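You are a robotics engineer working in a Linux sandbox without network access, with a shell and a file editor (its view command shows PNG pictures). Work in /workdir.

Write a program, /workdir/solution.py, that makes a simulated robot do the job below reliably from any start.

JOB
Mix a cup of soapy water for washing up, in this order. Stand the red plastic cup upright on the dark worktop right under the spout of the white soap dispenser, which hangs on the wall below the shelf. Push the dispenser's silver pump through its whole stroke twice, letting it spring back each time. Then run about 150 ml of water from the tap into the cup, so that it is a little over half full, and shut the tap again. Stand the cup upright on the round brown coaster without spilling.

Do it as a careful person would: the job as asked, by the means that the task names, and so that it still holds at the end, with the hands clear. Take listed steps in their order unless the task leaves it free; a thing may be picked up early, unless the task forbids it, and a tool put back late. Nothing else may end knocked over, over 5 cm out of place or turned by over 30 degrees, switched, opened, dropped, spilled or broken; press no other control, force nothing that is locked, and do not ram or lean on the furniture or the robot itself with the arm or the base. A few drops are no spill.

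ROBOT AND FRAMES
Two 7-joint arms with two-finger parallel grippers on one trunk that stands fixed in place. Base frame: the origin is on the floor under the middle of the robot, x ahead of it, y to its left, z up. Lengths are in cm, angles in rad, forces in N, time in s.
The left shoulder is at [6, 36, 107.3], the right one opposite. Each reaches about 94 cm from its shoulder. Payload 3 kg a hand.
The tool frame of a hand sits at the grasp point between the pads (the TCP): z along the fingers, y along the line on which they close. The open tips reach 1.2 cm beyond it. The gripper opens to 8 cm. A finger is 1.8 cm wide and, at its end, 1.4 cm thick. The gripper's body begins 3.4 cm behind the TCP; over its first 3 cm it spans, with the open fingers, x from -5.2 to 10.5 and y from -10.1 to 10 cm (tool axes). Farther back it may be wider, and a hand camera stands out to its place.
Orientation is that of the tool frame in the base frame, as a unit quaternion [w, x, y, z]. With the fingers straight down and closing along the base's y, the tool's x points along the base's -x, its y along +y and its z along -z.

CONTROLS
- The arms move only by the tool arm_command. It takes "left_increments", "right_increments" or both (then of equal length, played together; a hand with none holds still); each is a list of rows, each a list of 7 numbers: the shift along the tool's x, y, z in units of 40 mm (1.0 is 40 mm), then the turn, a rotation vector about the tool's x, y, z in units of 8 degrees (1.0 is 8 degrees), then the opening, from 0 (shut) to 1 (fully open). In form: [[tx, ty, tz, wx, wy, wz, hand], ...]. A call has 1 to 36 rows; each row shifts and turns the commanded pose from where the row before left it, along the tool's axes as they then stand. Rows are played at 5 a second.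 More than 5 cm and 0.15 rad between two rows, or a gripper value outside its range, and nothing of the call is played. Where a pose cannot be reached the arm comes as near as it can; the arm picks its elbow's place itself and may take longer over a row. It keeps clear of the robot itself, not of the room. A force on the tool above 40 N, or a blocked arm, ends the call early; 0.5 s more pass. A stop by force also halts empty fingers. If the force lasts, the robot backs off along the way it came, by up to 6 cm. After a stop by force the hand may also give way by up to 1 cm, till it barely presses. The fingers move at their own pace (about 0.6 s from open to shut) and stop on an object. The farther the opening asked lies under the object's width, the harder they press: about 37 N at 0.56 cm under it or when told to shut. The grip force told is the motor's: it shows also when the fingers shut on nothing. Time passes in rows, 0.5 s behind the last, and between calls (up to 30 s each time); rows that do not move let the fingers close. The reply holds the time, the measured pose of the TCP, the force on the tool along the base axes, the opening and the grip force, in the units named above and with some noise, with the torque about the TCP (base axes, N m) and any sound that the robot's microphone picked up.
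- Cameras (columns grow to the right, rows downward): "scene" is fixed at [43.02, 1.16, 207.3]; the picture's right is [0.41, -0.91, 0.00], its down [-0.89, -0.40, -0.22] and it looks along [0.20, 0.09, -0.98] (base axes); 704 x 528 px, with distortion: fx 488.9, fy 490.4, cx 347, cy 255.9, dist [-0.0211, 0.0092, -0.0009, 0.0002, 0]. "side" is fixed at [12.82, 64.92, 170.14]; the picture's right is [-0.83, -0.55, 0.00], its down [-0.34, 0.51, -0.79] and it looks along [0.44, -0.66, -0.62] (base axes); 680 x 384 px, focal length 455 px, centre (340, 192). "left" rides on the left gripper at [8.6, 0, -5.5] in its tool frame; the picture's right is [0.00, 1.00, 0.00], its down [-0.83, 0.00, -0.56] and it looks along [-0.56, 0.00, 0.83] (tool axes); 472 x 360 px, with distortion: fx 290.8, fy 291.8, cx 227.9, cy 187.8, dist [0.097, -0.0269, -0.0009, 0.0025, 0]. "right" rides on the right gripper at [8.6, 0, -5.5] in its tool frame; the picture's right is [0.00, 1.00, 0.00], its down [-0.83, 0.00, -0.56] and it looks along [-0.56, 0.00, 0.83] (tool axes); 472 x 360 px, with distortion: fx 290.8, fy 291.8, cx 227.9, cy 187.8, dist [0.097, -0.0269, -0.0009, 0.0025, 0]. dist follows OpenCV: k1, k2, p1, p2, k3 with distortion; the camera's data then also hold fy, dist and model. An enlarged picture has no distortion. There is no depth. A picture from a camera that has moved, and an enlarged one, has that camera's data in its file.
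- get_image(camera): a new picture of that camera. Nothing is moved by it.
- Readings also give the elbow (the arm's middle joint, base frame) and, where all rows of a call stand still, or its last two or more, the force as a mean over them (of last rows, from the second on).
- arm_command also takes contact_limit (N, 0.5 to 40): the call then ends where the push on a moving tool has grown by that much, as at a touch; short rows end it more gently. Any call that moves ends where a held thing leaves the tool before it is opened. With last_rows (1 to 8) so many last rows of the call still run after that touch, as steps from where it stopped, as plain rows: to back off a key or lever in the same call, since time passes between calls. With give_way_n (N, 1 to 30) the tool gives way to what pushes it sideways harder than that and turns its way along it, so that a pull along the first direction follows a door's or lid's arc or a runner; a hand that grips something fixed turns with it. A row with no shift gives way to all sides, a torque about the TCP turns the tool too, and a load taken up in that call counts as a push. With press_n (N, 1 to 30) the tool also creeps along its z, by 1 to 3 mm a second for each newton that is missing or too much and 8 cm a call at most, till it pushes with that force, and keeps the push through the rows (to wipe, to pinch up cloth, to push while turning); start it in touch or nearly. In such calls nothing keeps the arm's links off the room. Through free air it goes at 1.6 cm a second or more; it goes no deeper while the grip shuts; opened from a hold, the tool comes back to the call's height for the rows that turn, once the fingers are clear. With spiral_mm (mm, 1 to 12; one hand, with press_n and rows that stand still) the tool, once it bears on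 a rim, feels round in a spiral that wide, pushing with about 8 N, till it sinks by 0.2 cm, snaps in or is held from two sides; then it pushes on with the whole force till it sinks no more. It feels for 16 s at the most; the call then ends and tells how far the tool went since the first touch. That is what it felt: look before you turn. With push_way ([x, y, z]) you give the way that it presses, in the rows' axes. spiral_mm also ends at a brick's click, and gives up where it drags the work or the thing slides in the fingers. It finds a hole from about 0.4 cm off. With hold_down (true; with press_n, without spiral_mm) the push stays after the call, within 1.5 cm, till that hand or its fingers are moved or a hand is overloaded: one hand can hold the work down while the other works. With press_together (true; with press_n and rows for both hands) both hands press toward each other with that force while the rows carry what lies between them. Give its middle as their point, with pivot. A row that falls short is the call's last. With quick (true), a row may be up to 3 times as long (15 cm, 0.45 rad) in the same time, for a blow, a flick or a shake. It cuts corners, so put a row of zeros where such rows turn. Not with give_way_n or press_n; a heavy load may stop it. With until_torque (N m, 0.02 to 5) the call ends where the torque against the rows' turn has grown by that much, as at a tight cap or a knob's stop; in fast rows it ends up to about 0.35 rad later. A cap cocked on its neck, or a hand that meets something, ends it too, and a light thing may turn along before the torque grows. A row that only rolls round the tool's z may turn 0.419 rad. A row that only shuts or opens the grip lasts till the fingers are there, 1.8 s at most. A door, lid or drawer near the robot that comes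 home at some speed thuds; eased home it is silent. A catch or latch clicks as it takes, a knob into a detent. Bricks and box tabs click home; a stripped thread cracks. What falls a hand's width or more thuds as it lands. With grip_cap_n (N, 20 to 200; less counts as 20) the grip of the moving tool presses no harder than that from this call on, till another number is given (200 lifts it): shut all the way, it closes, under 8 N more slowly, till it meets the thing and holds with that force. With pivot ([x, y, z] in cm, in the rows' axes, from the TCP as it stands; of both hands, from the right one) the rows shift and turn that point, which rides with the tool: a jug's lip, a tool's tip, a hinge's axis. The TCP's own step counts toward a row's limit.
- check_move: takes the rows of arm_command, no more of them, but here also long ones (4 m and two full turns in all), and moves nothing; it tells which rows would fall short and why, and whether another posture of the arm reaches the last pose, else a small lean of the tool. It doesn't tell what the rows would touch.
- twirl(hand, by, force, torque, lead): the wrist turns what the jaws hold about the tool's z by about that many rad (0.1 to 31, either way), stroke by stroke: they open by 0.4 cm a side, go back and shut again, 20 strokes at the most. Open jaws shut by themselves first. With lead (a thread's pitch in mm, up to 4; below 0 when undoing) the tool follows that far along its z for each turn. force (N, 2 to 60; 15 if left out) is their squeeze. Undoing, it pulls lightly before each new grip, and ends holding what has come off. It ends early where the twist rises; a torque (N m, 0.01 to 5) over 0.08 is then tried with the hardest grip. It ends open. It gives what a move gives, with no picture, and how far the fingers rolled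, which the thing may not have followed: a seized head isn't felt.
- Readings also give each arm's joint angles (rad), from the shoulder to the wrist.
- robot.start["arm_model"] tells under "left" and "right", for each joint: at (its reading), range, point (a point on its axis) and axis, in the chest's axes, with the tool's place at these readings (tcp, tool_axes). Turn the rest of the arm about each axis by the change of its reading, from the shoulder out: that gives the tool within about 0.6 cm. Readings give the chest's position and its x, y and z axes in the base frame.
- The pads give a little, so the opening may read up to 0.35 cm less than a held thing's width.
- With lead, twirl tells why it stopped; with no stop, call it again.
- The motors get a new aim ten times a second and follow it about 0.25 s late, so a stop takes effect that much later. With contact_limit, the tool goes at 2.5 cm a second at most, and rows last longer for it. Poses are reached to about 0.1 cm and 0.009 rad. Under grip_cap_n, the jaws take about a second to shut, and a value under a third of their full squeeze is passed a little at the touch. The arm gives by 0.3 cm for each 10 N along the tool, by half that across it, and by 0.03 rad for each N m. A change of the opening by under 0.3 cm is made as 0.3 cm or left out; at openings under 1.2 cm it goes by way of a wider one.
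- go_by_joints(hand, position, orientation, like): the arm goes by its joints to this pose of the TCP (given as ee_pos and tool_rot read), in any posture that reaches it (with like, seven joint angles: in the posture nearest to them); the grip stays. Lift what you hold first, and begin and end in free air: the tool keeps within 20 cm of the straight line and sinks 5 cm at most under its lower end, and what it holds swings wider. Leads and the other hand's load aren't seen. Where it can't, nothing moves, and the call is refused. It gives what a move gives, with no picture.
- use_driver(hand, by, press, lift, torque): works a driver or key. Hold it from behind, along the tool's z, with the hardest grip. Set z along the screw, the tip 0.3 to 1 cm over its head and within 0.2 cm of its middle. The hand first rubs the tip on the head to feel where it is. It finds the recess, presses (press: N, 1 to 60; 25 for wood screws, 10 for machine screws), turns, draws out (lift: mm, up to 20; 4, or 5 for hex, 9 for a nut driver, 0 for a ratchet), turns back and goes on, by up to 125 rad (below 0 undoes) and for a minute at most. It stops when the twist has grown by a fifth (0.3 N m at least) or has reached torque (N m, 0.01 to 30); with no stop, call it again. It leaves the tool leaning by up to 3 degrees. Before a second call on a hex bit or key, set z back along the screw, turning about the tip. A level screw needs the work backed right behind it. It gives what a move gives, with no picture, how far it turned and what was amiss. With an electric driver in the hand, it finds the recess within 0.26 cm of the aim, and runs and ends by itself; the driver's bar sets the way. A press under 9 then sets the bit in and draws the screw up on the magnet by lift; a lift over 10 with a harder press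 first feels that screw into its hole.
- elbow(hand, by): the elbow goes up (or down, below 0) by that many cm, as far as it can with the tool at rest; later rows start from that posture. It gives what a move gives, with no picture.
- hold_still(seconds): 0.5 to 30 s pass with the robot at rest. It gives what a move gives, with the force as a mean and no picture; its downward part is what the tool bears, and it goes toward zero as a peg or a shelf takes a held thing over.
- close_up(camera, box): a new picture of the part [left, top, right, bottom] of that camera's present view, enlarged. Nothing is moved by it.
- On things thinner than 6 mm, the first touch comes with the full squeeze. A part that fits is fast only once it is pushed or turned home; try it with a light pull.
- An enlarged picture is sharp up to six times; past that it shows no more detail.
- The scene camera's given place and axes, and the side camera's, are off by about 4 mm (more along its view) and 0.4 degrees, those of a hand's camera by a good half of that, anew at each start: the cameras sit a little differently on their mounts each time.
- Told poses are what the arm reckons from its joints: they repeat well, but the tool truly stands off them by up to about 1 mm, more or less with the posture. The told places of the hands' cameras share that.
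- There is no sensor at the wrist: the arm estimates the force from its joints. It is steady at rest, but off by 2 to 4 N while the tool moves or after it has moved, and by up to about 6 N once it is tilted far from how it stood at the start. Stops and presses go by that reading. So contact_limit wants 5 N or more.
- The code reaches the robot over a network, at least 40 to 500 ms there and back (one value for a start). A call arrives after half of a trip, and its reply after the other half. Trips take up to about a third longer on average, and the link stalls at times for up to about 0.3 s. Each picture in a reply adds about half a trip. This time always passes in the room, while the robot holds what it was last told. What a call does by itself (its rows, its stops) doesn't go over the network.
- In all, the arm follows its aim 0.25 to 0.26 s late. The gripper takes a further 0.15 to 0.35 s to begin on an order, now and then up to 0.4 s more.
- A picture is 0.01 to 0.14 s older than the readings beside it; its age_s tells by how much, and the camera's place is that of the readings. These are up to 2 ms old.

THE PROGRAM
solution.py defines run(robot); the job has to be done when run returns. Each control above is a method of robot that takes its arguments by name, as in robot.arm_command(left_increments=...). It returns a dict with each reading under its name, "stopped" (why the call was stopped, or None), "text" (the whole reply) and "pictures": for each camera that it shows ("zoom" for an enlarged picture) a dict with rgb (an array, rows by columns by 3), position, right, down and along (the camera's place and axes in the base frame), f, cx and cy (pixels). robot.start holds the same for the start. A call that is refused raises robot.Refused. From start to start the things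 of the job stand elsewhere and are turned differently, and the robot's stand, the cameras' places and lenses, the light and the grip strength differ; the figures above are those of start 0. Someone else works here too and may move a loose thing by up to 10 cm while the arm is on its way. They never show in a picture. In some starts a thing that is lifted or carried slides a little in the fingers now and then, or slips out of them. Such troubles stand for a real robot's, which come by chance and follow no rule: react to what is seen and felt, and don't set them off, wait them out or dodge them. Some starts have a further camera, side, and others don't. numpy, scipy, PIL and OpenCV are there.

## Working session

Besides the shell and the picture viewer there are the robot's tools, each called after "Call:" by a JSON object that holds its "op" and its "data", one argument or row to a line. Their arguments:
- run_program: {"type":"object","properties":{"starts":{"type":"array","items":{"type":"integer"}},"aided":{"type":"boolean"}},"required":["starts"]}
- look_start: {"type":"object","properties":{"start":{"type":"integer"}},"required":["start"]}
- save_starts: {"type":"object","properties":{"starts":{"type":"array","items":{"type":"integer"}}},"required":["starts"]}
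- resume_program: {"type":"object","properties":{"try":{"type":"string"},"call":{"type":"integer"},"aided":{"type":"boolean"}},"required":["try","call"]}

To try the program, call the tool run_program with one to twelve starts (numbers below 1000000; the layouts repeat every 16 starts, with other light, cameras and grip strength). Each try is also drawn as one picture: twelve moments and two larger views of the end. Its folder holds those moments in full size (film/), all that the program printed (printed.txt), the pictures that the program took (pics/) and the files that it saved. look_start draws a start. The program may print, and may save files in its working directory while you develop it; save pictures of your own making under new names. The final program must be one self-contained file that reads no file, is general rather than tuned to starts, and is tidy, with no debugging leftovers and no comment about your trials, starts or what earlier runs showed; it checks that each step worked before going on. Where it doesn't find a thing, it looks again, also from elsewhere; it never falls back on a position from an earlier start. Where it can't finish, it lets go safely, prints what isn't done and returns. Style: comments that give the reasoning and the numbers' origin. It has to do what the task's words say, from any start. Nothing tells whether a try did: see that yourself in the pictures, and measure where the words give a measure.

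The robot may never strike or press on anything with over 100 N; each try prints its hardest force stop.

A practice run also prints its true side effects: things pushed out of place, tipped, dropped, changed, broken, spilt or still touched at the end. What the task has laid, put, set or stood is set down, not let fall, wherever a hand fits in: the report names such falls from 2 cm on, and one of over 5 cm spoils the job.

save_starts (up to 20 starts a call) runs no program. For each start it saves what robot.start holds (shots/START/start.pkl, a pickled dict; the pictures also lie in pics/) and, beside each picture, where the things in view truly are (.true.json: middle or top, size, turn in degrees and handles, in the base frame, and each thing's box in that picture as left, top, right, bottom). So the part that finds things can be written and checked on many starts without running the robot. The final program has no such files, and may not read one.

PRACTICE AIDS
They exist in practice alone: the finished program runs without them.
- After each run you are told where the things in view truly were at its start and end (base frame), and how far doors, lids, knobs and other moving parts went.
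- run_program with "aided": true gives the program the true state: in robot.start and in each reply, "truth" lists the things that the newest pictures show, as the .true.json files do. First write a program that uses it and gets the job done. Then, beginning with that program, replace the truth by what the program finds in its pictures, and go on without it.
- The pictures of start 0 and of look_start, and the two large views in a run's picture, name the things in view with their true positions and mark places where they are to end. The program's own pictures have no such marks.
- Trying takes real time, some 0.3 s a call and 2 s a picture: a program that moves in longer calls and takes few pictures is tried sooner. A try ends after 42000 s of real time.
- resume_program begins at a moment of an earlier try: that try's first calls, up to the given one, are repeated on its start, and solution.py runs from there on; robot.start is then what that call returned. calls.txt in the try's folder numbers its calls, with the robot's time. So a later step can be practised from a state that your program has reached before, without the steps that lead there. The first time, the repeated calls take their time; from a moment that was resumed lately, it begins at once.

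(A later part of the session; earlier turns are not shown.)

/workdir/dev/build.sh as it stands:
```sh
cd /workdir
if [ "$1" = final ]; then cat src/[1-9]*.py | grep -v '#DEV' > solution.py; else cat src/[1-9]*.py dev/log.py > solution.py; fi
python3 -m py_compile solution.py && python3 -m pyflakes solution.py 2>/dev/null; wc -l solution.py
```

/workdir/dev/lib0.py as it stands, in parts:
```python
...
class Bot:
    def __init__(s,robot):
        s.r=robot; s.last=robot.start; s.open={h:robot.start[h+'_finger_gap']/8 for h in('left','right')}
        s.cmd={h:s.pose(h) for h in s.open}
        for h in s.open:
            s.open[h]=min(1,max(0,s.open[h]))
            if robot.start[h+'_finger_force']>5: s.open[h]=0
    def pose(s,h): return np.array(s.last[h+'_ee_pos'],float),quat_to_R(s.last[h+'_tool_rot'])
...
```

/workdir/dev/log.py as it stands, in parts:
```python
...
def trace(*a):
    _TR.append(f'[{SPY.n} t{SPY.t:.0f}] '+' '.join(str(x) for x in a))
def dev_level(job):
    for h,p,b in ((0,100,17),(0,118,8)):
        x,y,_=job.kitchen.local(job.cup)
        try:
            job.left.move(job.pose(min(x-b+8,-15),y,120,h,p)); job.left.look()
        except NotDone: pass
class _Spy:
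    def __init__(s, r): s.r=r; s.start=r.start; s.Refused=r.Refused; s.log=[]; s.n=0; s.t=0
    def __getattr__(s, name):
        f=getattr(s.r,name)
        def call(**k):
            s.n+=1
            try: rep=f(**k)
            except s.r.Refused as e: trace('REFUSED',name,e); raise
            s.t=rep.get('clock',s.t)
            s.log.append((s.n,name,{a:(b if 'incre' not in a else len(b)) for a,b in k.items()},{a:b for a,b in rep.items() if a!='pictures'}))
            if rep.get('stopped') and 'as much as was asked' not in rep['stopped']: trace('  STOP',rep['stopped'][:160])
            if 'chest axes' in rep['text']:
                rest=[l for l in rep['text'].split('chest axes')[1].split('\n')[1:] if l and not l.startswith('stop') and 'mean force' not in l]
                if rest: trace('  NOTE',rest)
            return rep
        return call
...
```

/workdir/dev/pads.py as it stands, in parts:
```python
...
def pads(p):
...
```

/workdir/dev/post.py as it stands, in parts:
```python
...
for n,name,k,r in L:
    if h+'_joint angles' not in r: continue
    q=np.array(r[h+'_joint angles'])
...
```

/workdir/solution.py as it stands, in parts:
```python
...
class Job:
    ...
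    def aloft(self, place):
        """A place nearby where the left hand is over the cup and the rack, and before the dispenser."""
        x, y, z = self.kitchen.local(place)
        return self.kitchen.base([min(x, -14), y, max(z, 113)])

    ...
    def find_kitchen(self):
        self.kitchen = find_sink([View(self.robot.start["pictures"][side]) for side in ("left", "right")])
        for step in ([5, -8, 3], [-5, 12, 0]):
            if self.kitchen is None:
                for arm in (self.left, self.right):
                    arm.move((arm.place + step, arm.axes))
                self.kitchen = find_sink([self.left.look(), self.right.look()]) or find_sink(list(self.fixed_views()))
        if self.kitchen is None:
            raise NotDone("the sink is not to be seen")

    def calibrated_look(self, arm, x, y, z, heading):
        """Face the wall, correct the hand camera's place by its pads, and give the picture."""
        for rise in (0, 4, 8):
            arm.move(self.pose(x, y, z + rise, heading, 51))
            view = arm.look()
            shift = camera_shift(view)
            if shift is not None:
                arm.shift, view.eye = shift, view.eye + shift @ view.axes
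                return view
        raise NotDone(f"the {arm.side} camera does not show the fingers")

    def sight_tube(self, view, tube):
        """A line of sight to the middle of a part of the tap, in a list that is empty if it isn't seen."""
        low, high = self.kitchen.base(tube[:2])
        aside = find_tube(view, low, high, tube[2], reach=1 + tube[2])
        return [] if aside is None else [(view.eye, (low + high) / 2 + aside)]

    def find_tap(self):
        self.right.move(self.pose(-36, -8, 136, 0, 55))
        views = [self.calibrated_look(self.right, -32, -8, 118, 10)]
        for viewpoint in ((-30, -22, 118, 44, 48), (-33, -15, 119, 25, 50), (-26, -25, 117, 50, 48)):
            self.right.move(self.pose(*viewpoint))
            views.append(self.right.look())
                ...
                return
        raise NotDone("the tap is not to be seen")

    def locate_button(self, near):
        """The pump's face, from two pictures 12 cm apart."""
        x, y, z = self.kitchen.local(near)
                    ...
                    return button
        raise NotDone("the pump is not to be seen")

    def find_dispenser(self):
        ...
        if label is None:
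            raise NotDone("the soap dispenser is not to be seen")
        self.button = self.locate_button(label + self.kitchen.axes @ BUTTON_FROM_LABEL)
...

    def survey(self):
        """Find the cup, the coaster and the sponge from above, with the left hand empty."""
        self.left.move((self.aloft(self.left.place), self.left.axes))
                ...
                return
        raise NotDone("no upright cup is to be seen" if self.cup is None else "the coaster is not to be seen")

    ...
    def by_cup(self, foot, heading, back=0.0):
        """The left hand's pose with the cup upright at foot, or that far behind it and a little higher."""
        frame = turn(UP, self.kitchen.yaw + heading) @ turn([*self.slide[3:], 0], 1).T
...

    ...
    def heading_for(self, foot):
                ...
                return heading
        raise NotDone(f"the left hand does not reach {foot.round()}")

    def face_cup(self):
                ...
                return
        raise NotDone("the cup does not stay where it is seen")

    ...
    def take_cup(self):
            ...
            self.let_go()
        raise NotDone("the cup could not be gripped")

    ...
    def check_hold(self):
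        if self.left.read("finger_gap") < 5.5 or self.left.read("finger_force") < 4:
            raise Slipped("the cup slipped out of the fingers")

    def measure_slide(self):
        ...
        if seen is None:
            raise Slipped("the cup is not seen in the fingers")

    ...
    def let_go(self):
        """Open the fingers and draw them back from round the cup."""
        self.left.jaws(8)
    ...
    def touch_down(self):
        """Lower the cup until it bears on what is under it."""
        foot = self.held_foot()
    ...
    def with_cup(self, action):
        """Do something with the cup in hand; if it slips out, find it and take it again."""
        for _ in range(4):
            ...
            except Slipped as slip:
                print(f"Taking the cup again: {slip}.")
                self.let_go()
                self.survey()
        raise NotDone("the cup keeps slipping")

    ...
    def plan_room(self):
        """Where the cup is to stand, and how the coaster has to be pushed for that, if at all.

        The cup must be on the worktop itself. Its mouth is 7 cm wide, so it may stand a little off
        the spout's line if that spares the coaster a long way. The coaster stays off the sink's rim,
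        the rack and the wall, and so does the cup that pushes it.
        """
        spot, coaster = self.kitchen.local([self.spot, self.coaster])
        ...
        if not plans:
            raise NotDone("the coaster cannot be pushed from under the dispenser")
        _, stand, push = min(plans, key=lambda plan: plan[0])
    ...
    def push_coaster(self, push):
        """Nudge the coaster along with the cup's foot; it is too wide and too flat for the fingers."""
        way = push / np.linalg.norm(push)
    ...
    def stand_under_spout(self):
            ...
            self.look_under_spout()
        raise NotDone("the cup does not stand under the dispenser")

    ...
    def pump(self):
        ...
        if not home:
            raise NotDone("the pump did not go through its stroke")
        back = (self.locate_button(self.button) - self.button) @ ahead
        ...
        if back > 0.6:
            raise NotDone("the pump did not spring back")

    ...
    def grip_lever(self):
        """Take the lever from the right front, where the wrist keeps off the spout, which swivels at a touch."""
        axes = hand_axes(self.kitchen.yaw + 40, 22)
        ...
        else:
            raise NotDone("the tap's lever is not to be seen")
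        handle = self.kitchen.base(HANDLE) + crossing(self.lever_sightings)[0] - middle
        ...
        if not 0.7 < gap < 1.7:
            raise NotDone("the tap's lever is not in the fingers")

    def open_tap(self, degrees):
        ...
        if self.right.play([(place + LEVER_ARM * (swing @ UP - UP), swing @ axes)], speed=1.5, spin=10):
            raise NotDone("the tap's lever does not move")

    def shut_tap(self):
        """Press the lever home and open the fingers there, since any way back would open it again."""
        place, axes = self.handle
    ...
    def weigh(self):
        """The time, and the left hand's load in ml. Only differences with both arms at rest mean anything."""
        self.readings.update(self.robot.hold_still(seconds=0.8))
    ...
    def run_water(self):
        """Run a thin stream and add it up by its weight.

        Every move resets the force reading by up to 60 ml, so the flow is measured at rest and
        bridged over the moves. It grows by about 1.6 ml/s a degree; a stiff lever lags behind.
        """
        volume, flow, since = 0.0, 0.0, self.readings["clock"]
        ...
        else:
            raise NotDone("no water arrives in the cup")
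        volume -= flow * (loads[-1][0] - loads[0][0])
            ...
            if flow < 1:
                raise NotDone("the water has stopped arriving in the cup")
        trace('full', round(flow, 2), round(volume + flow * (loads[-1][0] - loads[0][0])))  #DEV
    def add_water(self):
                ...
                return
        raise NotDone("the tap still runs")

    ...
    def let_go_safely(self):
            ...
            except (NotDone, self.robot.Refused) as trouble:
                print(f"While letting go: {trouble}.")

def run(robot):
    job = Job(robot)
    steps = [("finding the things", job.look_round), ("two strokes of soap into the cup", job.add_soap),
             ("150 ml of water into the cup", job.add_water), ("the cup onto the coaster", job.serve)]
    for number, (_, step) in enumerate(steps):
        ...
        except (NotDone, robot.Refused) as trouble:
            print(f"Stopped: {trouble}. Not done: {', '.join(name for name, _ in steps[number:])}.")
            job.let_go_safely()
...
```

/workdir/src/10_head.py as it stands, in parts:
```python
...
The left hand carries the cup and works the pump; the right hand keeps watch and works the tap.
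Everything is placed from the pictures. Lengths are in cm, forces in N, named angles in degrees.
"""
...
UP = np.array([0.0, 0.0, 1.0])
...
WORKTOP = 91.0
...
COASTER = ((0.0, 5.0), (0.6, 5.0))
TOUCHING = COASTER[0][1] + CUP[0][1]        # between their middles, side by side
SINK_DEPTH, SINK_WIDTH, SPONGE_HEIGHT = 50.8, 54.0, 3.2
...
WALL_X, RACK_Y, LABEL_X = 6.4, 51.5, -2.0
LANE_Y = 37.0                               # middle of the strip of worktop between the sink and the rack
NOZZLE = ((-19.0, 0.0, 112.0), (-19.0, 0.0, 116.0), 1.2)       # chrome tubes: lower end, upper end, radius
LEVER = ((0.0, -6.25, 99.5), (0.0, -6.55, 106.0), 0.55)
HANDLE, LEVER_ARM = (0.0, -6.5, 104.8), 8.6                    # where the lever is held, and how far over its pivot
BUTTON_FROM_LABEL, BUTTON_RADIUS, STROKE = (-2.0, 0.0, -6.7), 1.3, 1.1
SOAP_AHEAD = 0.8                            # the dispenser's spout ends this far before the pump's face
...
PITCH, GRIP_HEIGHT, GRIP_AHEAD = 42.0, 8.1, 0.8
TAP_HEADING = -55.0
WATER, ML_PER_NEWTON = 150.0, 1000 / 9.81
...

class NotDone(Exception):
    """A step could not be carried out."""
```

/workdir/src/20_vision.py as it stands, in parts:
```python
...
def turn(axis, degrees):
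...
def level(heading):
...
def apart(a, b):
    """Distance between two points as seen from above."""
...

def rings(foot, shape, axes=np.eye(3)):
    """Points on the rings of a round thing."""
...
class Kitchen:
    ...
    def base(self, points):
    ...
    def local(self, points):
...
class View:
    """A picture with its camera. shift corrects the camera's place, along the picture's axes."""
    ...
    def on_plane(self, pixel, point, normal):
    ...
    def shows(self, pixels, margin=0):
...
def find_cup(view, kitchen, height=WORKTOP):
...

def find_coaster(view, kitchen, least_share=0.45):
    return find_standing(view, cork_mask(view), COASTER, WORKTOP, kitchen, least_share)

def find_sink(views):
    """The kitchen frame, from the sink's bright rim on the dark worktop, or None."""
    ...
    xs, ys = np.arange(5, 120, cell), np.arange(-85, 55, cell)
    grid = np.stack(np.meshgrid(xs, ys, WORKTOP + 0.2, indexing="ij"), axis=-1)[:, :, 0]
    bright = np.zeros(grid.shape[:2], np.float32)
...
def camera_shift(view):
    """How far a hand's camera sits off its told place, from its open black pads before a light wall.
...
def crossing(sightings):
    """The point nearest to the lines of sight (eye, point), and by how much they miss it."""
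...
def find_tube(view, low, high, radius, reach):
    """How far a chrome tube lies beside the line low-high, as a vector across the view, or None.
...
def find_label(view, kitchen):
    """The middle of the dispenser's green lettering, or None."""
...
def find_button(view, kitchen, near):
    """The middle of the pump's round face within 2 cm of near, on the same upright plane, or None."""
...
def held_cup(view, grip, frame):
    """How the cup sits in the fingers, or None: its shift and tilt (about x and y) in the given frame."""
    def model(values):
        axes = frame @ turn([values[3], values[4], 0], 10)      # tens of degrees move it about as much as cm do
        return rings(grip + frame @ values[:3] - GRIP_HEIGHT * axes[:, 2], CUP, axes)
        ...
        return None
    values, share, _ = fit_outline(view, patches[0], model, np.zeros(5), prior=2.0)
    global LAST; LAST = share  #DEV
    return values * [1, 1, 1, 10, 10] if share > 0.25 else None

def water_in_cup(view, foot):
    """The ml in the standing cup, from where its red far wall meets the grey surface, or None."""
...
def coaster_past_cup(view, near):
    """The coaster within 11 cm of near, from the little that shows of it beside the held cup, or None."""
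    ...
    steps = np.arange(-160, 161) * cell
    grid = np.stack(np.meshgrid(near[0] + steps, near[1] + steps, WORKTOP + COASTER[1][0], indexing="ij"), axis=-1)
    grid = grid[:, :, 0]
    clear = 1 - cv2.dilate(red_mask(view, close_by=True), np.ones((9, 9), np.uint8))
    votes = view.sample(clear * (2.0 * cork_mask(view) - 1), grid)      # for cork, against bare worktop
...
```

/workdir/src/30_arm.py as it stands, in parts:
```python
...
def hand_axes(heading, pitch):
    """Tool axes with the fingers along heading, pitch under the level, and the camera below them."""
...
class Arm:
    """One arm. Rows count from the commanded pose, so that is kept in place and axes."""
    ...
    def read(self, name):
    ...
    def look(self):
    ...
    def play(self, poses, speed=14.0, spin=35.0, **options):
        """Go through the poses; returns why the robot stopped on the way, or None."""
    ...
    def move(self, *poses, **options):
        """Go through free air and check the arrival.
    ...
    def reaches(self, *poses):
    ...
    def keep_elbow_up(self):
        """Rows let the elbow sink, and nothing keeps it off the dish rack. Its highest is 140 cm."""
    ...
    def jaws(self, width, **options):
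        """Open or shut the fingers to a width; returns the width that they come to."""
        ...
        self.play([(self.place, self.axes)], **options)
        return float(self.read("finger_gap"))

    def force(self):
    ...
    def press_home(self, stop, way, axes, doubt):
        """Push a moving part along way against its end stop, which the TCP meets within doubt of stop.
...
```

```bash
cd /workdir && python3 - <<'E'
p='src/20_vision.py'; s=open(p).read()
s=s.replace("""    grid = np.stack(np.meshgrid(near[0] + steps, near[1] + steps, WORKTOP + COASTER[1][0], indexing="ij"), axis=-1)
    grid = grid[:, :, 0]
""","""    grid = level_grid(near[0] + steps, near[1] + steps, WORKTOP + 0.3)      # its outline shows half way up its edge
""")
s=s.replace("""np.stack(np.meshgrid(xs, ys, WORKTOP + 0.2, indexing="ij"), axis=-1)[:, :, 0]""","level_grid(xs, ys, WORKTOP + 0.2)")
s=s.replace("def rings(",'''def level_grid(xs, ys, height):
    return np.stack(np.meshgrid(xs, ys, height, indexing="ij"), axis=-1)[:, :, 0]


def rings(''')
open(p,'w').write(s)
E
cat > src/40_job.py <<'E'
# ---------------------------------------------------------------- the job

class Slipped(NotDone):
    """The cup has left the fingers, or is about to."""


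class Job:
    def __init__(self, robot):
        self.robot, self.readings = robot, dict(robot.start)
        self.left, self.right = (Arm(robot, side, self.readings) for side in ("left", "right"))
        self.home_joints = self.left.read("joint angles")
        self.kitchen = self.nozzle = self.button = self.spot = self.cup = self.coaster = None
        self.lever_sightings, self.sponge = [], []
        self.stand = None           # where the cup has been put for the soap
        self.handle = None          # the right hand's pose on the shut tap, while it is at the lever
        self.holding, self.heading = False, 0.0
        self.slide = np.zeros(4)    # how far the held cup is shifted (x, y, z) and tilted from its proper seat

    def pose(self, x, y, z, heading, pitch):
        return self.kitchen.base([x, y, z]), hand_axes(self.kitchen.yaw + heading, pitch)

    def aloft(self, place):
        """A place nearby where the left hand is over the cup and the rack, and before the dispenser."""
        x, y, z = self.kitchen.local(place)
        return self.kitchen.base([min(x, -13), y, max(z, ALOFT)])

    def travel(self, place, axes):
        self.left.move((self.aloft(self.left.place), self.left.axes))
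        self.left.keep_elbow_up()
        self.left.move((self.aloft(place), axes), (place, axes))
        self.left.keep_elbow_up()

    # ------------------------------------------------------------ looking round

    def fixed_views(self):
        for camera in ("scene", "side"):
            if camera in self.robot.start["pictures"]:
                yield View(self.robot.get_image(camera=camera)["pictures"][camera])

    def find_kitchen(self):
        self.kitchen = find_sink([View(self.robot.start["pictures"][side]) for side in ("left", "right")])
        for step in ([5, -8, 3], [-5, 12, 0]):
            if self.kitchen is None:
                for arm in (self.left, self.right):
                    arm.move((arm.place + step, arm.axes))
                self.kitchen = find_sink([self.left.look(), self.right.look()]) or find_sink(list(self.fixed_views()))
        if self.kitchen is None:
            raise NotDone("the sink is not to be seen")

    def calibrated_look(self, arm, x, y, z, heading):
        """Face the wall, correct the hand camera's place by its pads, and give the picture."""
        for rise in (0, 5, 10):
            arm.move(self.pose(x, y, z + rise, heading, 51))
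            view = arm.look()
            shift = camera_shift(view)
            if shift is not None:
                arm.shift, view.eye = shift, view.eye + shift @ view.axes
                return view
        raise NotDone(f"the {arm.side} camera does not show the fingers")

    def sight_tube(self, view, tube):
        """A line of sight to the middle of a part of the tap, in a list that is empty if it isn't seen."""
        low, high = self.kitchen.base(tube[:2])
        aside = find_tube(view, low, high, tube[2], reach=1 + tube[2])
        return [] if aside is None else [(view.eye, (low + high) / 2 + aside)]

    def find_tap(self):
        self.right.move(self.pose(-36, -8, 136, 0, 55))
        views = [self.calibrated_look(self.right, -32, -8, 118, 10)]
        for viewpoint in (WATCH, (-33, -15, 119, 30, 50), (-26, -25, 117, 50, 48)):
            self.right.move(self.pose(*viewpoint))
            views.append(self.right.look())
            sightings = [s for view in views for s in self.sight_tube(view, NOZZLE)]
            self.lever_sightings = [s for view in views for s in self.sight_tube(view, LEVER)]
            if len(sightings) > 1 and len(self.lever_sightings) > 1:
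                self.nozzle = crossing(sightings)[0]
                return
        raise NotDone("the tap is not to be seen")

    def locate_button(self, near):
        """The pump's face, from two pictures 12 cm apart."""
        x, y, z = self.kitchen.local(near)
        for back in (11, 14, 9):
            sightings = []
            for aside in (6, -6):
                self.left.move(self.pose(x - back, y + aside, z + 2, 0, PITCH))
                view = self.left.look()
                sightings.append((view.eye, find_button(view, self.kitchen, near)))
            if all(point is not None for _, point in sightings):
                button, miss = crossing(sightings)
                if miss < 0.25 and np.linalg.norm(button - near) < 2:
                    return button
        raise NotDone("the pump is not to be seen")

    def find_dispenser(self):
        label = find_label(self.calibrated_look(self.left, -30, LANE_Y, 128, 0), self.kitchen)
        for aside in (-8, 8):
            if label is None:
                self.left.move(self.pose(-22, LANE_Y + aside, 130, 0, PITCH))
                label = find_label(self.left.look(), self.kitchen)
        if label is None:
            raise NotDone("the soap dispenser is not to be seen")
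        self.button = self.locate_button(label + self.kitchen.axes @ BUTTON_FROM_LABEL)
        self.spot = np.append((self.button - SOAP_AHEAD * level(self.kitchen.yaw))[:2], WORKTOP)

    def floor(self, place):
        """The height of what a cup at this place stands on."""
        return WORKTOP + COASTER[1][0] * (apart(place, self.coaster) < COASTER[1][1])

    def survey(self):
        """Find the cup, the coaster and the sponge from above, with the left hand empty."""
        self.left.move((self.aloft(self.left.place), self.left.axes))
        cup = coaster = None
        for x, y, pitch in ((-41, LANE_Y, 106), (-30, LANE_Y + 6, 92), (-41, LANE_Y - 8, 120)):
            # Rows let the arm's posture wander; high up here there is room to bring it back.
            self.left.move(self.pose(-33, y, 132, 15, 70))
            self.left.swing(*self.pose(x, y, 132, 0, pitch), self.home_joints)
            view = self.left.look()
            if cup is None:
                cup = find_cup(view, self.kitchen)
                self.sponge = [view.on_plane(pixel, (WORKTOP + SPONGE_HEIGHT) * UP, UP)
                               for patch in outlines(green_mask(view), 200) for pixel in patch[::8]]
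            if coaster is None:
                coaster = find_coaster(view, self.kitchen)
            if cup is not None and coaster is not None:
                self.cup, self.coaster = cup, coaster
                trace('survey', self.cup, self.coaster, len(self.sponge))  #DEV
                return
        raise NotDone("no upright cup is to be seen" if cup is None else "the coaster is not to be seen")

    def look_down_at_cup(self):
        """Place the cup afresh from above and behind, and the coaster too if it shows; gives the picture."""
        for _ in range(2):
            x, y, _ = self.kitchen.local(self.cup)
            self.travel(*self.pose(np.clip(x - 8, -46, -13), y, 119, 0, 92))
            view = self.left.look()
            coaster = find_coaster(view, self.kitchen)
            if coaster is not None:
                self.coaster = coaster
            cup = find_cup(view, self.kitchen, self.floor(self.cup))
            trace('down at', cup, coaster)  #DEV
            if cup is not None:
                self.cup = cup
                return view
            self.survey()
        raise NotDone("the cup is not to be seen from close by")

    def look_round(self):
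        self.find_kitchen()
        self.find_tap()
        self.find_dispenser()
        trace('kitchen', self.kitchen.origin, self.kitchen.yaw, 'nozzle', self.nozzle, 'button', self.button)  #DEV
        self.survey()

    # ------------------------------------------------------------ handling the cup

    def by_cup(self, foot, heading, back=0.0):
        """The left hand's pose with the cup upright at foot, or that far behind it and a little higher."""
        frame = turn(UP, self.kitchen.yaw + heading) @ turn([0, 1, 0], -self.slide[3])
        axes = frame @ hand_axes(0, PITCH)
        grip = foot + GRIP_HEIGHT * UP - frame @ self.slide[:3]
        return grip - GRIP_AHEAD * axes[:, 2] - back * frame[:, 0] + 0.6 * max(back - 3, 0) * UP, axes

    def heading_for(self, foot):
        """The heading within reach that best keeps the hand's 20 cm wide body off the rack and the wall."""
        x, y, _ = self.kitchen.local(foot)

        def merit(heading):         # the body's ends are balls of 2.5 cm, 4.7 cm behind the cup and 7.8 cm aside
            ends = np.array([[-4.7, 7.8, 0], [-4.7, -7.8, 0]]) @ turn(UP, heading).T + [x, y, 0]
            return min(RACK_Y - ends[0, 1] - 2.5, WALL_X - ends[1, 0] - 2.5, 2.5) - 0.01 * abs(heading - 10)

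        for heading in sorted(range(0, 100, 10), key=merit, reverse=True):
            place, axes = self.by_cup(foot, heading, back=9)
            if self.left.reaches((self.aloft(place), axes), (place, axes), self.by_cup(foot, heading)):
                return heading
        raise NotDone(f"the left hand does not reach {foot.round()}")

    def face_cup(self):
        """Bring the open hand up to the cup in three stages, with a look at each, as it may have been moved."""
        for _ in range(5):
            self.heading = self.heading_for(self.cup)
            place = self.by_cup(self.cup, self.heading, back=9)[0]
            self.travel(np.append(place[:2], ALOFT), hand_axes(self.kitchen.yaw + self.heading, 62))
            for back in (9, 5.5, None):
                seen = find_cup(self.left.look(), self.kitchen, self.floor(self.cup))
                trace('face', self.heading, self.left.place, seen)  #DEV
                if seen is None:
                    self.survey()
                    break
                self.cup, moved = seen, apart(seen, self.cup)
                if moved > 1.5:
                    break
                if back is None:
                    return
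                self.left.move(self.by_cup(self.cup, self.heading, back), speed=10)
        raise NotDone("the cup does not stay where it is seen")

    def cup_in_fingers(self):
        view = self.left.look()
        place, axes = self.left.pose()
        return held_cup(view, place + GRIP_AHEAD * axes[:, 2], axes @ hand_axes(0, PITCH).T)

    def take_cup(self):
        for _ in range(4):
            self.face_cup()
            if not self.left.play([self.by_cup(self.cup, self.heading, back) for back in (3, 0)], speed=5):
                seat = self.cup_in_fingers()
                trace('between', seat)  #DEV
                if seat is not None and np.abs(seat[:2]).max() < 1.0:
                    self.holding = 6.5 < self.left.jaws(0, grip_cap_n=20) < 7.6    # the softest grip, for a thin wall
                    if self.holding:
                        return
            self.let_go()
        raise NotDone("the cup could not be gripped")

    def check_hold(self):
        if self.left.read("finger_gap") < 5.5 or self.left.read("finger_force") < 4:
            raise Slipped("the cup slipped out of the fingers")

    def measure_slide(self):
        """See how the cup sits in the fingers now, so that the next pose makes up for it."""
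        seat = self.cup_in_fingers()
        if seat is None or np.abs(seat[:3]).max() > 0.4 or abs(seat[3]) > 2.5: trace('slide', seat)  #DEV
        if seat is None:
            raise Slipped("the cup is not seen in the fingers")
        self.slide = seat * (np.abs(seat) > [0.2, 0.2, 0.3, 3])        # less than this is the fit's own error

    def held_foot(self):
        return self.left.pose()[0] - self.by_cup(np.zeros(3), self.heading)[0]

    def carry(self, *feet, speed):
        try:
            self.left.move(*[self.by_cup(foot, self.heading) for foot in feet], speed=speed, spin=25)
        finally:
            self.check_hold()

    def carry_to(self, goal, heading):
        """Carry the cup low, so that it has no way to fall, till it hangs over goal."""
        start = self.held_foot()
        route = [np.append(start[:2], self.heading), np.append(goal[:2], heading)]
        y = self.kitchen.local([start, goal])[:, 1]
        if y.min() < SINK_WIDTH / 2 - 8 < y.max():
            # To or from the tap: before the plug on the sink's rim, turning midway between rack and tap.
            bend = [np.append(self.kitchen.base([-24, 32, 0])[:2], 10), np.append(self.kitchen.base([-24, 14, 0])[:2], -40)]
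            route[1:1] = bend if y[0] > y[1] else bend[::-1]
        for a, b in zip(route, route[1:]):
            crosses = any(apart(point, edge) < 4.5 for edge in self.sponge for point in np.linspace(a, b, 30))
            height = WORKTOP + (SPONGE_HEIGHT + 1.2 if crosses else HOVER)
            if height > self.held_foot()[2] + 0.5:
                self.carry(np.append(a[:2], height), speed=4)
                self.measure_slide()
            for point in np.linspace(a, b, 2 + int(apart(a, b) / 19))[1:]:
                self.heading = point[2]
                self.carry(np.append(point[:2], height), speed=9)
                self.left.keep_elbow_up()
                self.measure_slide()
        self.carry(np.append(goal[:2], WORKTOP + HOVER), speed=4)

    def touch_down(self):
        """Lower the cup until it bears on what is under it."""
        self.cup = self.held_foot()
        self.cup[2] = self.floor(self.cup)
        touched = self.left.play([self.by_cup(self.cup - 0.8 * UP, self.heading)], speed=0.4, contact_limit=5)
        trace('down', self.held_foot() - self.cup, self.left.force(), bool(touched))  #DEV

    def let_go(self):
        """Open the fingers and draw them back from round the cup."""
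        self.left.jaws(8)
        self.holding, self.slide = False, np.zeros(4)
        place, axes = self.left.place, self.left.axes
        ahead = np.cross(axes[:, 1], UP)
        self.left.move((place - 3 * ahead + 0.3 * UP, axes), (place - 7 * ahead + 4 * UP, axes), speed=6)

    def with_cup(self, action):
        """Do something with the cup in hand; if it slips out, find it and take it again."""
        for _ in range(4):
            if not self.holding:
                self.take_cup()
            try:
                return action()
            except Slipped as slip:
                print(f"Taking the cup again: {slip}.")
                self.let_go()
                self.survey()
        raise NotDone("the cup keeps slipping")

    # ------------------------------------------------------------ soap

    def plan_room(self):
        """Where the cup is to stand, and how the coaster has to be pushed for that, if at all.

        The cup must be on the worktop itself. Its mouth is 7 cm wide, so it may stand a little off
        the spout's line if that spares the coaster a long way. The coaster stays off the sink's rim,
        the rack and the wall, and so does the cup that pushes it.
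        """
        spot, coaster = self.kitchen.local([self.spot, self.coaster])

        def fits(place, radius):
            return place[0] < WALL_X - radius and SINK_WIDTH / 2 + radius < place[1] < RACK_Y - radius

        plans = []
        for length in np.arange(0, 9, 0.1):
            for way in map(level, range(0, 360, 5) if length else [0]):
                end = coaster + length * way
                aside = max(TOUCHING + 0.4 - apart(end, spot), 0)
                if aside <= 1.3 and (not length or fits(end, 5.1) and fits(coaster - (TOUCHING + 1) * way, 3.3)):
                    stand = self.kitchen.base(spot + aside * (spot - end) / apart(end, spot))
                    plans.append((max(length - 3.5, 0) + 0.1 * length + aside ** 2 / 2, stand, length * way))
        if not plans:
            raise NotDone("the coaster cannot be pushed from under the dispenser")
        _, stand, push = min(plans, key=lambda plan: plan[0])
        return stand, self.kitchen.axes @ push

    def push_coaster(self, push):
        """Nudge the coaster along with the cup's foot; it is too wide and too flat for the fingers."""
        way = push / np.linalg.norm(push)
        start, end = self.coaster - (TOUCHING + 1) * way, self.coaster + push - TOUCHING * way
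        self.carry_to(start, self.heading_for(start))
        self.touch_down()
        skim = (self.held_foot()[2] + 0.15 - WORKTOP) * UP
        self.carry(start + UP, speed=2)
        self.carry(start + skim, end + skim, end - 0.5 * way + skim, speed=2)
        self.coaster = self.coaster + push

    def put_under_spout(self):
        self.stand, push = self.plan_room()
        trace('plan', self.stand - self.spot, push)  #DEV
        if np.linalg.norm(push) > 0.25:
            self.push_coaster(push)
        self.carry_to(self.stand, self.heading_for(self.stand))
        self.touch_down()
        self.let_go()

    def stand_under_spout(self):
        for _ in range(4):
            if self.stand is not None:
                self.look_down_at_cup()
                if apart(self.cup, self.stand) < 0.8 and apart(self.cup, self.coaster) > TOUCHING - 0.2:
                    return
            self.with_cup(self.put_under_spout)
        raise NotDone("the cup does not stand under the dispenser")

    def pump(self):
        """One whole stroke with the shut fingertips; none if the cup has gone meanwhile. Gives the count."""
        ahead, axes = level(self.kitchen.yaw), hand_axes(self.kitchen.yaw, PITCH)
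        touch = self.button - 1.5 * ahead + 0.3 * UP        # at this pitch the tips lead the TCP by 1.5 cm
        before = find_cup(self.right.look(), self.kitchen)
        self.left.move((touch - 7 * ahead, axes))
        self.left.jaws(0)
        self.left.move((touch - 0.6 * ahead, axes), speed=5)
        now = find_cup(self.right.look(), self.kitchen)
        trace('watch', before, now)  #DEV
        waiting = before is None or now is not None and apart(now, before) < 2.5
        through = waiting and self.left.press_home(touch + STROKE * ahead, ahead, axes, doubt=0.45)
        self.left.move((touch - 4 * ahead, axes), speed=3)
        self.left.jaws(8)
        if waiting and not through:
            raise NotDone("the pump did not go through its stroke")
        if (self.locate_button(self.button) - self.button) @ ahead > 0.7 * STROKE:
            raise NotDone("the pump did not spring back")
        return int(through)

    def add_soap(self):
        strokes = 0
        for _ in range(5):
            self.stand_under_spout()
            strokes += self.pump()
            if strokes == 2:
                return
        raise NotDone("the cup does not stay under the dispenser")

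    # ------------------------------------------------------------ water

    def grip_lever(self):
        """Take the lever from the right front, where the wrist keeps off the spout, which swivels at a touch."""
        def handle():
            return self.kitchen.base(HANDLE) + crossing(self.lever_sightings)[0] - self.kitchen.base(LEVER[:2]).mean(axis=0)

        axes = hand_axes(self.kitchen.yaw + 40, 22)
        self.right.move(self.pose(*BESIDE_TAP))
        for back in (8, 5, 6.5):
            self.right.move((handle() - back * axes[:, 2], axes), speed=8)
            close = self.sight_tube(self.right.look(), LEVER)
            self.lever_sightings += 4 * close           # from a third of the range it counts for more
            if close and back < 8:
                break
        else:
            raise NotDone("the tap's lever is not to be seen")
        self.right.jaws(LEVER_GAP)
        self.right.move((handle() - 0.3 * axes[:, 2], axes), speed=3)
        gap = self.right.jaws(0, grip_cap_n=30)
        self.handle = self.right.pose()
        trace('lever', handle(), gap, self.right.force())  #DEV
        if abs(gap - 2 * LEVER[2]) > 0.5:
            self.leave_lever()
            raise NotDone("the tap's lever is not in the fingers")

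    def open_tap(self, degrees):
        place, axes = self.handle
        swing = turn(-self.kitchen.axes[:, 1], degrees)
        if self.right.play([(place + LEVER_ARM * (swing @ UP - UP), swing @ axes)], speed=1.5, spin=10):
            raise NotDone("the tap's lever does not move")

    def shut_tap(self):
        """Press the lever home and open the fingers there, since any way back would open it again."""
        (place, axes), ahead = self.handle, level(self.kitchen.yaw)
        if self.right.opening:
            self.right.jaws(0)
        for _ in range(3):          # again if the force guard has drawn the hand back
            self.right.press_home(place, ahead, axes, doubt=0.15)
            if (place - self.right.pose()[0]) @ ahead < 0.06:
                break
        self.right.jaws(LEVER_GAP)

    def leave_lever(self):
        (place, axes), self.handle = self.handle, None
        self.right.jaws(LEVER_GAP)
        self.right.move((place - 7 * axes[:, 2], axes), speed=5)
        self.right.move(self.pose(*BESIDE_TAP), self.pose(*WATCH))

    def weigh(self):
        """The time, and the left hand's load in ml. Only differences with both arms at rest mean anything."""
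        self.readings.update(self.robot.hold_still(seconds=0.8))
        self.check_hold()
        return self.readings["clock"] - 0.4, -self.left.read("mean force")[2] * ML_PER_NEWTON

    def run_water(self):
        """Run a thin stream and add it up by its weight.

        Every move shifts the force reading by up to 60 ml, so the flow is measured at rest and
        bridged over the moves. It is about 5 ml/s at 4 degrees; a stiff lever lags and needs more.
        """
        volume, flow, since = 0.0, 0.0, self.readings["clock"]
        for degrees in range(4, 14):
            self.open_tap(degrees)
            loads = [self.weigh() for _ in range(5)]
            before, flow = flow, rate(loads)
            volume += (before + flow) / 2 * (loads[0][0] - since)
            trace('open', degrees, round(flow, 2), round(volume), self.right.pose()[0] - self.handle[0], self.right.force())  #DEV
            if flow > 2.5:
                break
            volume, since = volume + flow * (loads[-1][0] - loads[0][0]), loads[-1][0]
        else:
            raise NotDone("no water arrives in the cup")
        while volume + flow * (loads[-1][0] - loads[0][0] + SHUTTING) < WATER:
            loads.append(self.weigh())
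            flow = rate(loads)
            if rate(loads[-6:]) < 1:
                raise NotDone("the water has stopped arriving in the cup")
        trace('full', round(flow, 2), round(volume + flow * (loads[-1][0] - loads[0][0])))  #DEV

    def add_water(self):
        self.survey()
        # The stream falls 1.3 cm beyond the cup's middle, well clear of the gripper behind it.
        goal = self.nozzle - 1.3 * level(self.kitchen.yaw + TAP_HEADING)
        self.with_cup(lambda: self.carry_to(goal, TAP_HEADING))
        self.grip_lever()
        self.measure_slide()
        self.carry(np.append(goal[:2], WORKTOP + HOVER), speed=3)
        self.run_water()
        for _ in range(3):
            self.shut_tap()
            drip = rate([self.weigh() for _ in range(8)])
            trace('drip', round(drip, 2))  #DEV
            if drip < 1.0:          # the reading itself drifts by up to 0.8 ml/s
                self.leave_lever()
                return
        raise NotDone("the tap still runs")

    # ------------------------------------------------------------ onto the coaster

    def put_on_coaster(self):
        """Hang the cup over the coaster and lower it only once the coaster shows on both sides of it."""
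        last = self.coaster
        # If it has been moved, it may now be under the camera or hidden behind the cup.
        detours = [self.kitchen.base([np.clip(self.kitchen.local(last)[0] + step, -50, 0), LANE_Y, WORKTOP])
                   for step in (-8, 8, 0)]
        for _ in range(7):
            self.carry_to(self.coaster, self.heading_for(self.coaster))
            seen = coaster_past_cup(self.left.look(), self.coaster)
            trace('hover', self.heading, self.coaster, seen, LAST)  #DEV
            if seen is not None and apart(seen, self.coaster) < 1.0:
                self.touch_down()
                self.let_go()
                return
            if seen is None and self.coaster is last:
                seen = next((c for c in (find_coaster(view, self.kitchen) for view in self.fixed_views())
                             if c is not None), None)
            if seen is None and not detours:
                break
            self.coaster = detours.pop(0) if seen is None else seen
        raise NotDone("the coaster is not to be seen")

    def serve(self):
        dev_serve(self)  #DEV
        for _ in range(3):
            self.with_cup(self.put_on_coaster)
            view = self.look_down_at_cup()
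            if apart(self.cup, self.coaster) < 1.3:     # the foot is wholly on it up to 2.1 cm
                break
        else:
            raise NotDone("the cup does not stand in the middle of the coaster")
        self.left.move(self.pose(-30, LANE_Y, 132, 0, 90))
        seen = water_in_cup(view, self.cup)
        trace('level', seen, LAST)  #DEV
        if seen is None or abs(seen - WATER) > 25:
            print("Not sure of the amount: " + ("no waterline shows." if seen is None else f"{seen:.0f} ml show."))

    def let_go_safely(self):
        """Shut the tap if it is in hand, and put the cup down on a free part of the worktop if it is."""
        def put_down():
            places = self.kitchen.base([[x, LANE_Y - 3, WORKTOP] for x in (-18, -38)])
            try:
                self.carry_to(max(places, key=lambda place: apart(place, self.coaster)), 20)
                self.touch_down()
            except Slipped:
                pass
            self.let_go()

        for step in [self.shut_tap, self.leave_lever] * (self.handle is not None) + [put_down] * self.holding:
            try:
                step()
            except (NotDone, self.robot.Refused) as trouble:
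                print(f"While letting go: {trouble}.")


def rate(loads):
    """How fast the load grows, in ml/s."""
    return np.polyfit(*np.transpose(loads), 1)[0]


def run(robot):
    job = Job(robot)
    steps = [("finding the things", job.look_round), ("two strokes of soap into the cup", job.add_soap),
             ("150 ml of water into the cup", job.add_water), ("the cup onto the coaster", job.serve)]
    for number, (_, step) in enumerate(steps):
        try:
            step()
        except (NotDone, robot.Refused) as trouble:
            print(f"Stopped: {trouble}. Not done: {', '.join(name for name, _ in steps[number:])}.")
            job.let_go_safely()
            return
    print("The cup of soapy water stands on the coaster.")
E
python3 - <<'E'
p='/workdir/src/10_head.py'; s=open(p).read()
a=s.index("TAP_HEADING"); b=s.index("class NotDone")
s=s[:a]+'''HOVER = 1.9                                 # the carried cup's foot over the worktop: clear of coaster and sink rim
ALOFT = 113.0                               # from this height of the TCP on, the hand passes over cup and rack
TAP_HEADING = -55.0                         # the left hand at the tap, leaving room for the right one

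# Poses of the right hand (x, y, z, heading, pitch): in sight of tap and dispenser, and on its way to the lever.
WATCH, BESIDE_TAP = (-30, -22, 118, 44, 48), (-13, -20.5, 111, 40, 35)
LEVER_GAP = 3.2                             # opened wider, a finger would meet the tap's riser

WATER, ML_PER_NEWTON = 150.0, 1000 / 9.81
SHUTTING = 2.5                              # what still runs while the tap is being shut, in seconds of full flow


'''+s[b:]
open(p,'w').write(s)
p='/workdir/src/20_vision.py'; s=open(p).read()
s=s.replace('its shift and tilt (about x and y) in the given frame."""','its shift in the given frame and its tilt between the pads."""')
s=s.replace("turn([values[3], values[4], 0], 10)  ","turn([0, values[3], 0], 10)          ").replace("np.zeros(5), prior","np.zeros(4), prior").replace("[1, 1, 1, 10, 10]","[1, 1, 1, 10]")
s=s.replace("def find_coaster(view, kitchen, least_share=0.45):","def find_coaster(view, kitchen):").replace("COASTER, WORKTOP, kitchen, least_share)","COASTER, WORKTOP, kitchen, 0.35)")
open(p,'w').write(s)
p='/workdir/dev/log.py'; s=open(p).read()
a=s.index("def dev_level"); b=s.index("class _Spy")
s=s[:a]+"def dev_serve(job): pass\n"+s[b:]
open(p,'w').write(s)
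E
sed -i 's/@N,0,0\]/@N,0]/' dev/t2.py; sh dev/build.sh
```

```text
1105 solution.py
```

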